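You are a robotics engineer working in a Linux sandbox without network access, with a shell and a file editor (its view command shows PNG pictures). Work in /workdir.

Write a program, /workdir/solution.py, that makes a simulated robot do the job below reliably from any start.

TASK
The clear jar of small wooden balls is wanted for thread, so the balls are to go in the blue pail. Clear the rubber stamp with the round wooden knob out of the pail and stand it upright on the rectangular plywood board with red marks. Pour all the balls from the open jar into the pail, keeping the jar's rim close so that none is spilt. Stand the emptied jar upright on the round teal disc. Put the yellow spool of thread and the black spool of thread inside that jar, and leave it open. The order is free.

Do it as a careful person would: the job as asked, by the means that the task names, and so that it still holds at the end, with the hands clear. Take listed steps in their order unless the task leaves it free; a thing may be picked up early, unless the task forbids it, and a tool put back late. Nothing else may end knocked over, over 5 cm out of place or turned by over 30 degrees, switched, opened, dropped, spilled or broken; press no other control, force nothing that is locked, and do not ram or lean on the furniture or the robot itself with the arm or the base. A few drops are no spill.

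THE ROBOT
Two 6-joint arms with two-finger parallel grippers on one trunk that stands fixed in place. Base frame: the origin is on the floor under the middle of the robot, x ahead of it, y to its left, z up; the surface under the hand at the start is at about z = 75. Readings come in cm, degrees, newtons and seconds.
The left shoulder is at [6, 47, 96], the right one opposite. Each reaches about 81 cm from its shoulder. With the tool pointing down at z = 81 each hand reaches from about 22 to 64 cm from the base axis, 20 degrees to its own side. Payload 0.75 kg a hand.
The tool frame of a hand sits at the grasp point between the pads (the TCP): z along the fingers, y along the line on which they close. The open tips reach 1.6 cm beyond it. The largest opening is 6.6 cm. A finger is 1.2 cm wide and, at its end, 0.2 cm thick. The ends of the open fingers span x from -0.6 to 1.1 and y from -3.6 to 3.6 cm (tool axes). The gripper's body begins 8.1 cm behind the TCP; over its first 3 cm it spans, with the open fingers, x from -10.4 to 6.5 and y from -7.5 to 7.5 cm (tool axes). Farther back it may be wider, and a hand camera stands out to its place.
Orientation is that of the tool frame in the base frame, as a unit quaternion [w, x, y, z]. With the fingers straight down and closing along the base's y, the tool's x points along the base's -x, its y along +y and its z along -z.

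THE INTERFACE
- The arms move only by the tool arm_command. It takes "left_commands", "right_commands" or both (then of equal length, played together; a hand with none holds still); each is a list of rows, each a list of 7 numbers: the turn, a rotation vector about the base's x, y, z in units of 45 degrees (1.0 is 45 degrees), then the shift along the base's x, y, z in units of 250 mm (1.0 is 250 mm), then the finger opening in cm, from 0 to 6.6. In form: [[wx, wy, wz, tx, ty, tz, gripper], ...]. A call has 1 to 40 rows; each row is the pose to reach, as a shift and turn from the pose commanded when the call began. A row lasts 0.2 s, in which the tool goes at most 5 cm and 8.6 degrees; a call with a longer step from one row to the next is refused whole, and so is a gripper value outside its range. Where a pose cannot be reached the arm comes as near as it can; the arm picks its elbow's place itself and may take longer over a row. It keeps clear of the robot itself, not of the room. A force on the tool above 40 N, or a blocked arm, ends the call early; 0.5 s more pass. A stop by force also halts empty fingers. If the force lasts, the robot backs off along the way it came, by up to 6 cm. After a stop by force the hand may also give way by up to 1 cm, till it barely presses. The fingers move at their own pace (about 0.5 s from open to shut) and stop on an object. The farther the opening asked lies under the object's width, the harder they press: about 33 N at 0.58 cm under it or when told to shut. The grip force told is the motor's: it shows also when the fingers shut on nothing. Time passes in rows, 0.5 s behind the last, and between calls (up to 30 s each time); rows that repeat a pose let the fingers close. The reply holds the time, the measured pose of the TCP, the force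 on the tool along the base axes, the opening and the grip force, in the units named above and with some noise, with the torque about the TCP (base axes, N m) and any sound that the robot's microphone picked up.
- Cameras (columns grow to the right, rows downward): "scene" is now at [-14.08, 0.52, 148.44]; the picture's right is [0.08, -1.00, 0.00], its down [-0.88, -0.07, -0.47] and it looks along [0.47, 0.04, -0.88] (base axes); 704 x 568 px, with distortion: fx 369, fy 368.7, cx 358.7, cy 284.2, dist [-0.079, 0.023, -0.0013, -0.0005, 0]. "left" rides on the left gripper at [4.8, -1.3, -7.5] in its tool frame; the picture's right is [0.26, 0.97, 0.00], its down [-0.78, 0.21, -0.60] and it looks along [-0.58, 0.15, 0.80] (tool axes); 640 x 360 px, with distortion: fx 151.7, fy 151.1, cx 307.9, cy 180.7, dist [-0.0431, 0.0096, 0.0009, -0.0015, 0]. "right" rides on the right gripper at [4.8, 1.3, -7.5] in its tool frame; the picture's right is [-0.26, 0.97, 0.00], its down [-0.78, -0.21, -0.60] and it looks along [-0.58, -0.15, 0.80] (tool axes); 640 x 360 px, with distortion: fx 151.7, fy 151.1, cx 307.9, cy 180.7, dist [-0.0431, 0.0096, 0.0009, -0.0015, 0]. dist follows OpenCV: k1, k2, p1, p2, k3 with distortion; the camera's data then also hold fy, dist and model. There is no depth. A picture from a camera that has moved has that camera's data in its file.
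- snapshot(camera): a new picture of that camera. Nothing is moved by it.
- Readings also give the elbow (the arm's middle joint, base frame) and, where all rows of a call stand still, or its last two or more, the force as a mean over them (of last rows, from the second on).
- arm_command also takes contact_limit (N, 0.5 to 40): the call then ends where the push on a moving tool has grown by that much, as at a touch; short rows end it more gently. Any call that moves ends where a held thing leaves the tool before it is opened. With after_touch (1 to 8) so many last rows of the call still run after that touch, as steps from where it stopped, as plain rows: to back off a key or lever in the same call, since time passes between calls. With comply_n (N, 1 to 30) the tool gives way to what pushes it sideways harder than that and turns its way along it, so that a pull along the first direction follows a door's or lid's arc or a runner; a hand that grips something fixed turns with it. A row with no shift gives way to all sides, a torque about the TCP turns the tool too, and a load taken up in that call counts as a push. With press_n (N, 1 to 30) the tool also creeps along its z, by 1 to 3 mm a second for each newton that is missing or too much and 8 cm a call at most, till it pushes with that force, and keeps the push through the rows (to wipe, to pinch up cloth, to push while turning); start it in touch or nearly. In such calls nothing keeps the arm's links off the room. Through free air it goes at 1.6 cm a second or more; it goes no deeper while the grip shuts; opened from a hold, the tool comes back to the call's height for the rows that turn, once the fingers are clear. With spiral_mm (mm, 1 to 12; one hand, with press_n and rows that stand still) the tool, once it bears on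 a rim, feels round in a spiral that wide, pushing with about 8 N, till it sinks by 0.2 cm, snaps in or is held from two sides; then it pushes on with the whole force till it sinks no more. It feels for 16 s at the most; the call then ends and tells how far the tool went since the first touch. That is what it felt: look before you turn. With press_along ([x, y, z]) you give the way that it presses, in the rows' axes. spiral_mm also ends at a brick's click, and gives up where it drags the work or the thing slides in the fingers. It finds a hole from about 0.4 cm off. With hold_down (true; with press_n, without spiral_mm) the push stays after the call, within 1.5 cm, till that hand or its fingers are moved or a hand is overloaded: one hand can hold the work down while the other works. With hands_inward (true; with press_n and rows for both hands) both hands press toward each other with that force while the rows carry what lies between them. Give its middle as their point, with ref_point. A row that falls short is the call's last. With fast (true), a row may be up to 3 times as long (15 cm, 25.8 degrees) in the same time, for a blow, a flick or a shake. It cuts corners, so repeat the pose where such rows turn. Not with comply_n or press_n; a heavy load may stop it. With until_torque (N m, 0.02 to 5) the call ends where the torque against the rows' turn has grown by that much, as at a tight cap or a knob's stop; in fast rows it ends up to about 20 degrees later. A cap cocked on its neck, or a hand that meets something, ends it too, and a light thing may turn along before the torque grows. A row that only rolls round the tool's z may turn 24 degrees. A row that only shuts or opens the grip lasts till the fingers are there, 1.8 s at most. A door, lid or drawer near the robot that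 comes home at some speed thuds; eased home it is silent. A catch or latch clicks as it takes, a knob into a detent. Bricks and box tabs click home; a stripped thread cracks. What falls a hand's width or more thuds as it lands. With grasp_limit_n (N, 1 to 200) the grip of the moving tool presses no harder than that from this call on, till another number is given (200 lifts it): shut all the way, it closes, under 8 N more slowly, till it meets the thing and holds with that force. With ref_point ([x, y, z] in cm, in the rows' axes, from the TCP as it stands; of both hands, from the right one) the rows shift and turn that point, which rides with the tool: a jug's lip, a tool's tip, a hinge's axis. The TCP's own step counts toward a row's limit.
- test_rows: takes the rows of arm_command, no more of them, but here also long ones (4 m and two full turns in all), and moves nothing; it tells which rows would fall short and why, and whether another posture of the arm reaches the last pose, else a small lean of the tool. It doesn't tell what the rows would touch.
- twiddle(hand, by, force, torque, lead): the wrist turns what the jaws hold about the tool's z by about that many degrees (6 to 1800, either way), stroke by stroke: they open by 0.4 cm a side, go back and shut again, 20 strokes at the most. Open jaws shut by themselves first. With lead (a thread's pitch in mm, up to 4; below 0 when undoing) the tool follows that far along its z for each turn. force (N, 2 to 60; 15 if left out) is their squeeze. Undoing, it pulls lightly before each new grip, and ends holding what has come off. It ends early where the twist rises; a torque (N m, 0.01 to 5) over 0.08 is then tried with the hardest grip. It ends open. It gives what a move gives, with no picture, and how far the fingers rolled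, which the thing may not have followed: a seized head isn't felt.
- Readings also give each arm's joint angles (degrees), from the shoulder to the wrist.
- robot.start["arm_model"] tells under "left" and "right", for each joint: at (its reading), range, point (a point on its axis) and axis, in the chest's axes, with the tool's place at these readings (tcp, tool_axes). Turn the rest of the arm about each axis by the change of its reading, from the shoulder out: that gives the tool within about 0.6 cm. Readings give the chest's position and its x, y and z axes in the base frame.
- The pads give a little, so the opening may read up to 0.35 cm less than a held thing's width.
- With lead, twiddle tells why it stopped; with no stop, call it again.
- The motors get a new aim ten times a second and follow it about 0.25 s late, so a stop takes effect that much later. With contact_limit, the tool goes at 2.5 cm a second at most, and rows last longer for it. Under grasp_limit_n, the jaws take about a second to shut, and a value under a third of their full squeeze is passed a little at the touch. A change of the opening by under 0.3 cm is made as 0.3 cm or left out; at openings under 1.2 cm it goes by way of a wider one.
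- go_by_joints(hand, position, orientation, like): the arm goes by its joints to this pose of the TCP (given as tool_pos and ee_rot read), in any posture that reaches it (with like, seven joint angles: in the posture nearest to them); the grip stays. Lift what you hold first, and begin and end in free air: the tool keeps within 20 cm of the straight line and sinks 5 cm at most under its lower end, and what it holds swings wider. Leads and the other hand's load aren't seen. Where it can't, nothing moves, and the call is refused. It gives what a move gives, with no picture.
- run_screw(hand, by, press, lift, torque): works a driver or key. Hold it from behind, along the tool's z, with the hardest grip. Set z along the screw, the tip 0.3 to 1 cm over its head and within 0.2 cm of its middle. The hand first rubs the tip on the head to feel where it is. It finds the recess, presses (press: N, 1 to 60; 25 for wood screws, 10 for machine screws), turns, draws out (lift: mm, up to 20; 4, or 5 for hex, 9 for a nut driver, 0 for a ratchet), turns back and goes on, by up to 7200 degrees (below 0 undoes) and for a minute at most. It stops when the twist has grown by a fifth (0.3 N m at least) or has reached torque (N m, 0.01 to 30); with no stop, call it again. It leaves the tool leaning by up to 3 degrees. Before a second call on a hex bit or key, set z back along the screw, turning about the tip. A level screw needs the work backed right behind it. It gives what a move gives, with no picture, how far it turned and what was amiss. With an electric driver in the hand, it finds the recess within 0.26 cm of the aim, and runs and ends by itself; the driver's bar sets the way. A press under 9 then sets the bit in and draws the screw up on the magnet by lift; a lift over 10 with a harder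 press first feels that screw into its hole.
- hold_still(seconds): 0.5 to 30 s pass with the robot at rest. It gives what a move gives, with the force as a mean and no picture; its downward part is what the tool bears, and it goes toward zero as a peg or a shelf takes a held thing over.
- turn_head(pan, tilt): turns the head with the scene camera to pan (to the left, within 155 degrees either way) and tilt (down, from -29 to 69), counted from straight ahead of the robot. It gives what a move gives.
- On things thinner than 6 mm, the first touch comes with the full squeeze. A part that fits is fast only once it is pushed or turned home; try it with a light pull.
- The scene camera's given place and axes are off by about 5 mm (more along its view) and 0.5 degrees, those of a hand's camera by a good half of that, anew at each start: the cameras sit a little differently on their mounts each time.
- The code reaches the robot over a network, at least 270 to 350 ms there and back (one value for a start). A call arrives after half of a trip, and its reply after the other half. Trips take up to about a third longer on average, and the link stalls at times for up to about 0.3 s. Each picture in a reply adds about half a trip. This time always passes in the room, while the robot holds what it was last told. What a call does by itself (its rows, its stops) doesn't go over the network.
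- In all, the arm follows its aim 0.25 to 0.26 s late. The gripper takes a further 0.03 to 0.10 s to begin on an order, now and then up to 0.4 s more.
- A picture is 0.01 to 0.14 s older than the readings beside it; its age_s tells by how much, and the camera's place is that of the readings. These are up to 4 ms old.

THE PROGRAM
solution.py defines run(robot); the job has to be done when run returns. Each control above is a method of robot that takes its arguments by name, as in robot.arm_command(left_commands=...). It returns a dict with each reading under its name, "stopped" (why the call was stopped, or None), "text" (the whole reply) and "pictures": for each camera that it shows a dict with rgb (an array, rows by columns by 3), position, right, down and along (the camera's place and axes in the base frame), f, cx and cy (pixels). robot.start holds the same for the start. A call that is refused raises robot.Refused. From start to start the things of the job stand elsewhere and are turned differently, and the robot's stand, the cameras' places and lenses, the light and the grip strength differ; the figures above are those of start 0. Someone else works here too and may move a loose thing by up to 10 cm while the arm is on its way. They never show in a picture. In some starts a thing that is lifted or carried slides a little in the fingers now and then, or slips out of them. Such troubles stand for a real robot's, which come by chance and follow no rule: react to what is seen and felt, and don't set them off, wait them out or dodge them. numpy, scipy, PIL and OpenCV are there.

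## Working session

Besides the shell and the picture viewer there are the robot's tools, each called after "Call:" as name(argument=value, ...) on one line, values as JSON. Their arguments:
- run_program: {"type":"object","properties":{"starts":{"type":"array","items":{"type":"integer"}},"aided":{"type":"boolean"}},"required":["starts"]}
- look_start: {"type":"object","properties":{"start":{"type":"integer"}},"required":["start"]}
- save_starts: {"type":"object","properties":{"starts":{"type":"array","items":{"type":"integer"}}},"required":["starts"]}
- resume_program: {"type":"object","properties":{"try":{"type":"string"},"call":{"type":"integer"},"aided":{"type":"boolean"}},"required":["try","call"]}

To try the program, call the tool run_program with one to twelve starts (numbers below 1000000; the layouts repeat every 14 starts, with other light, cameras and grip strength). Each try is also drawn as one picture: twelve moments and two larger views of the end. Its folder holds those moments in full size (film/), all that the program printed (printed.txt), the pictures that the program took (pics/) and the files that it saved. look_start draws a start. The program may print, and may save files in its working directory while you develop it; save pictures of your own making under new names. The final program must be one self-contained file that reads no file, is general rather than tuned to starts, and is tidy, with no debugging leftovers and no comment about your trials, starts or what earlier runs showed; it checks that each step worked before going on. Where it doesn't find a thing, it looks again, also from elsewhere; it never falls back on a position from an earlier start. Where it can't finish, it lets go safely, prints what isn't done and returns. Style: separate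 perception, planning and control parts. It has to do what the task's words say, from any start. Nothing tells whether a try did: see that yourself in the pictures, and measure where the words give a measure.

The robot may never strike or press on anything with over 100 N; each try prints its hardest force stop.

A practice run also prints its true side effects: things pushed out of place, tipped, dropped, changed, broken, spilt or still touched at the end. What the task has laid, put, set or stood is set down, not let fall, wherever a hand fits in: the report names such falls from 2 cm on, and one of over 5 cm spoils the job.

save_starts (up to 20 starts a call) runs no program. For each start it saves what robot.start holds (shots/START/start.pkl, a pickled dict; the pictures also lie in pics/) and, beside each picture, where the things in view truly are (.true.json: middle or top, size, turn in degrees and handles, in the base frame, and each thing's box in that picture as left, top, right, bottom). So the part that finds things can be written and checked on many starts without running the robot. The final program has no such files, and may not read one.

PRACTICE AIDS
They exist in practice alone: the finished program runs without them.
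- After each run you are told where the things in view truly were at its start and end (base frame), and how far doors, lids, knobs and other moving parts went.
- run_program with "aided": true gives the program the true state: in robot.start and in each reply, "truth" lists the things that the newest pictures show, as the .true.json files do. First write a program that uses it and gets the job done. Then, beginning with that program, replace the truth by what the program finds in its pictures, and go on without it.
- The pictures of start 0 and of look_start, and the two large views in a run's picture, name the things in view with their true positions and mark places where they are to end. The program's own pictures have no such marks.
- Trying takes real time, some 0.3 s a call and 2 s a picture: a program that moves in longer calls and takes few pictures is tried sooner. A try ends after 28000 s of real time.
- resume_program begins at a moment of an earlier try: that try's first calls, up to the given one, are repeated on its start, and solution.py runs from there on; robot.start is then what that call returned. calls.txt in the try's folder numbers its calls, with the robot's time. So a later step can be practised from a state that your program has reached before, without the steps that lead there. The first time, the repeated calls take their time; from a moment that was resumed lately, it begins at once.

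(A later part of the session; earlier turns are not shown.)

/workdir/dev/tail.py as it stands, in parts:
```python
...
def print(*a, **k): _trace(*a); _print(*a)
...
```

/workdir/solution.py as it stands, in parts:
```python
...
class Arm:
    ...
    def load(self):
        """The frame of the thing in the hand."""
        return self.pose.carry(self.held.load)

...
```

View /tmp/m2.png

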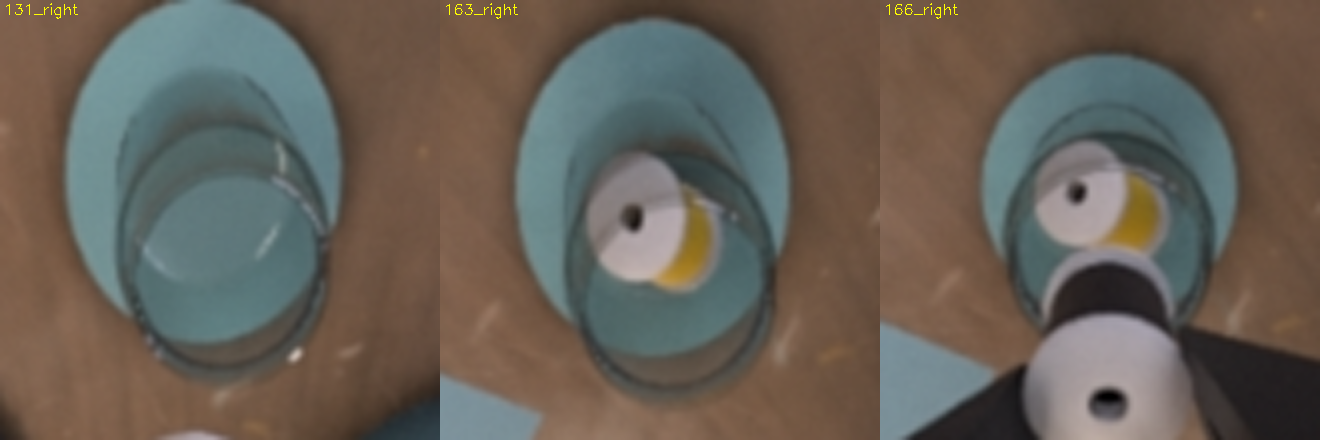

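View /tmp/m.png

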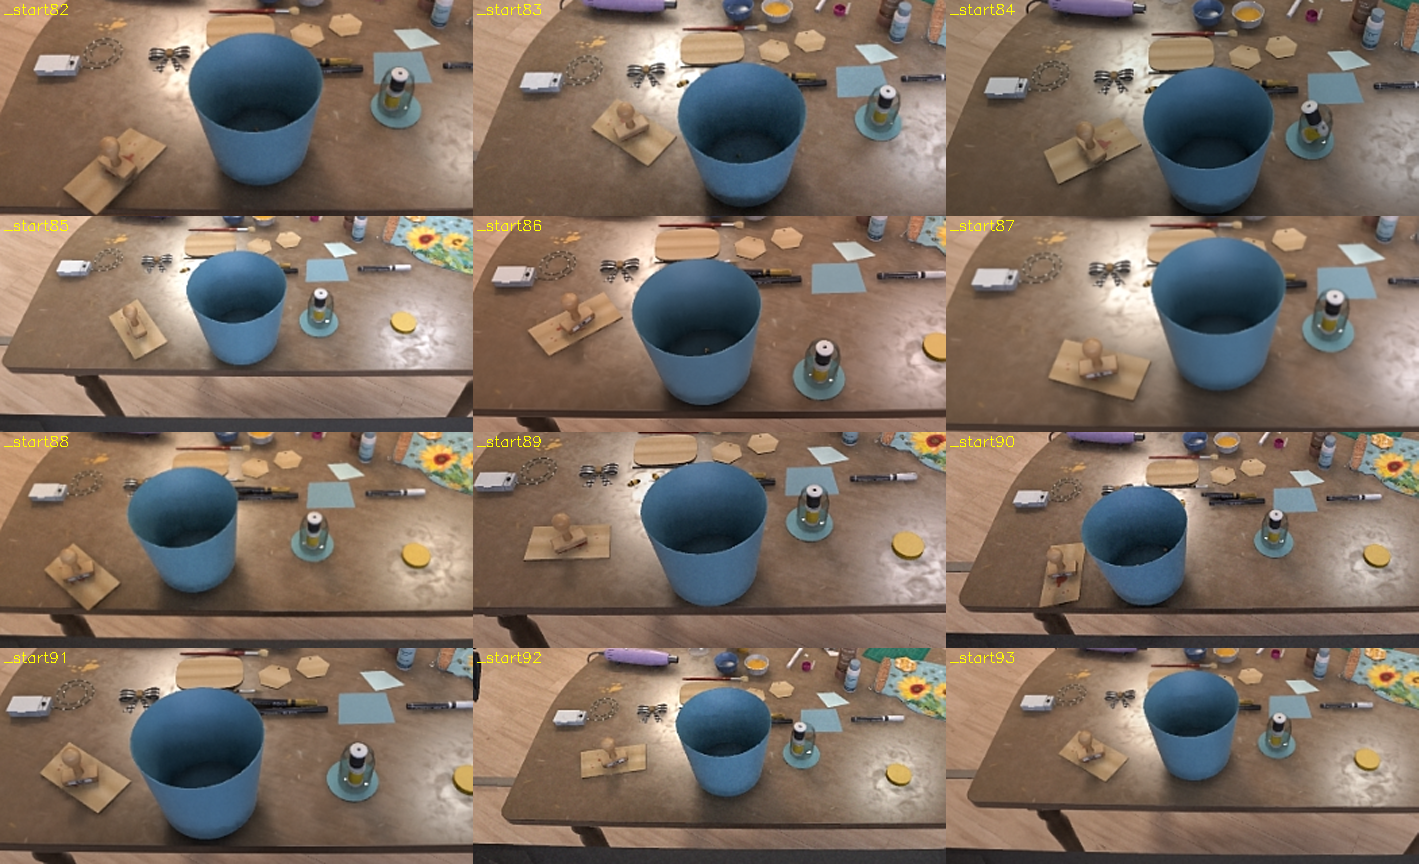

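```bash
cd /workdir; cat > /tmp/w/held.py <<'EOF'
import sys,glob,cv2,json,numpy as np
tiles=[]
for path in sorted(glob.glob('/workdir/runs/02[56]_start*')):
    fs=sorted(glob.glob(path+'/pics/*.png'))
    names=[f.split('/')[-1] for f in fs]
    # the last right-hand picture of the first long series of right-hand pictures
    groups=[];cur=[]
    for f,n in zip(fs[3:],names[3:]):
        if 'right' in n: cur.append(f)
        elif cur: groups.append(cur);cur=[]
    g=[g for g in groups if len(g)>=6][0]
    im=cv2.imread(g[-1])[20:300,190:410]
    cv2.putText(im,path[-2:]+' '+g[-1].split('/')[-1][:3],(3,14),0,.5,(0,255,255)); tiles.append(im)
cv2.imwrite('/tmp/m.png',np.vstack([np.hstack(tiles[i:i+6]) for i in range(0,len(tiles),6)]))
EOF
python /tmp/w/held.py; cat runs/02[56]_start*/printed.txt | sort | uniq -c; for d in runs/02[56]_start*; do md5sum < $d/solution.py; done | uniq -c; grep -nE "open\(|imread|imwrite|pickle|truth|TODO|debug" solution.py | head; sed -n 1,40p solution.py; python - <<'EOF'
import json,glob
f=sorted(glob.glob('/workdir/shots/*/pics/*scene.true.json'))[0]
d=json.load(open(f))
for t in (d if isinstance(d,list) else d.get('things',d)):
    s=json.dumps(t)
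    if 'jar' in s or 'spool' in s: print(s[:300])
EOF
```

```text
      2 Setback: the black spool is no longer where it was.
      4 Setback: the yellow spool is no longer where it was.
     24 The job is done.
     24 5e22b536bb71b82f0be798e2ba2a71c3  -
"""Empty the jar of wooden balls into the pail and keep the two thread spools in it.

Lengths are in cm and angles in degrees unless noted. Places are given in the frame in which
the head camera sees the table; each hand finds its own pose in that frame from its camera.
"""
from collections import Counter, namedtuple
from itertools import chain

import cv2
import numpy as np
from scipy.ndimage import gaussian_filter1d
from scipy.optimize import least_squares
from scipy.spatial.transform import Rotation

# Sizes of the things.
TABLE = 75.0
PAIL_RADIUS, PAIL_FOOT_RADIUS, PAIL_HEIGHT, PAIL_FLOOR = 9.55, 7.7, 17.0, 0.4
STAMP_BLOCK, STAMP_HEIGHT, KNOB_RADIUS, KNOB_HEIGHT = 1.85, 7.8, 1.55, 6.2
BOARD_LENGTH, BOARD_WIDTH, BOARD_HEIGHT = 16.0, 8.0, 0.6
DISC_RADIUS, DISC_HEIGHT = 4.5, 0.5
JAR_RADIUS, JAR_SHOULDER, JAR_HEIGHT, NECK_RADIUS, MOUTH_RADIUS = 2.88, 6.3, 8.0, 2.5, 2.28
SPOOL_RADIUS, SPOOL_HEIGHT, THREAD_RADIUS = 1.4, 4.3, 1.25
RIM = TABLE + PAIL_HEIGHT
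SPOOLS = ("yellow", "black")

# The gripper, in tool axes.
OPEN = 6.6
TIP = 1.6
PAD_X = 0.3

UP = np.array([0.0, 0.0, 1.0])


class Setback(Exception):
    """A step did not go as planned; it can be tried again after a new look."""


def label(name):
    return f"{name} spool" if name in SPOOLS else name

{"name": "craft ball jar", "centre": [44.6, -37.4, 79.0], "size": [5.8, 5.8, 8.0], "yaw": 88.0, "tilt": 0, "foot_top_z": [75.0, 83.0], "box": [512, 197, 547, 235]}
{"name": "thread spool", "centre": [29.7, -14.0, 77.1], "size": [2.8, 2.8, 4.3], "yaw": 68.0, "tilt": 0, "foot_top_z": [75.0, 79.3], "box": [427, 257, 442, 277]}
{"name": "thread spool", "centre": [37.5, -30.6, 77.1], "size": [2.8, 2.8, 4.3], "yaw": -92.0, "tilt": 0, "foot_top_z": [75.0, 79.3], "box": [494, 233, 512, 253]}
{"name": "craft ball jar lid", "centre": [35.0, -38.0, 75.6], "size": [5.8, 5.8, 1.3], "yaw": -90.0, "tilt": 0, "foot_top_z": [75.0, 76.3], "box": [519, 246, 546, 269]}
```

View /tmp/m.png

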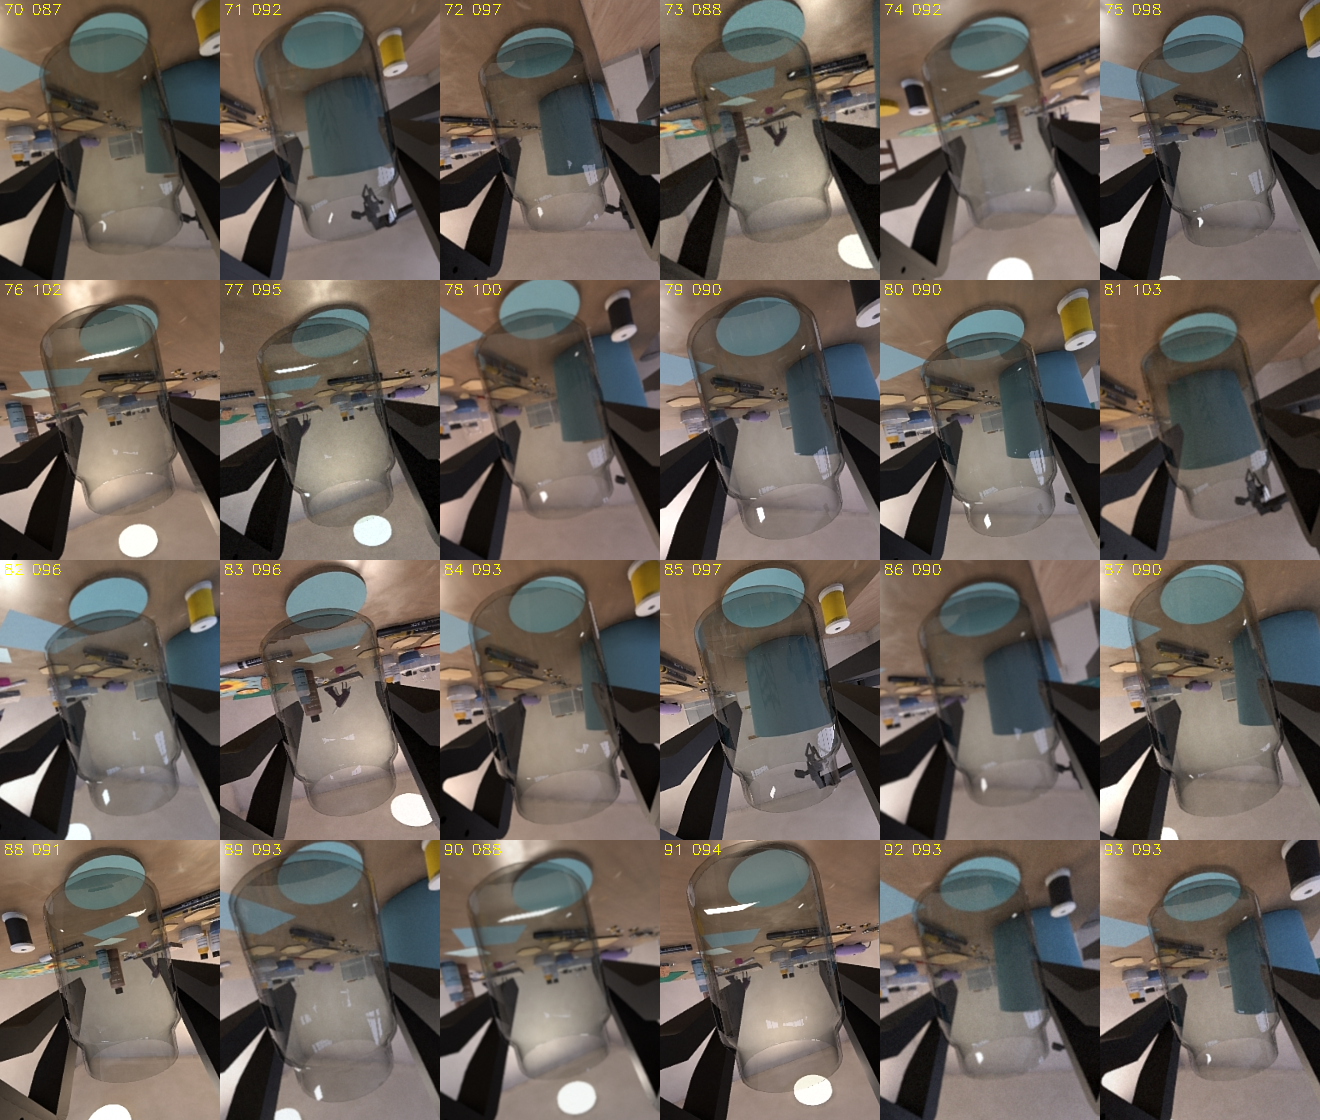

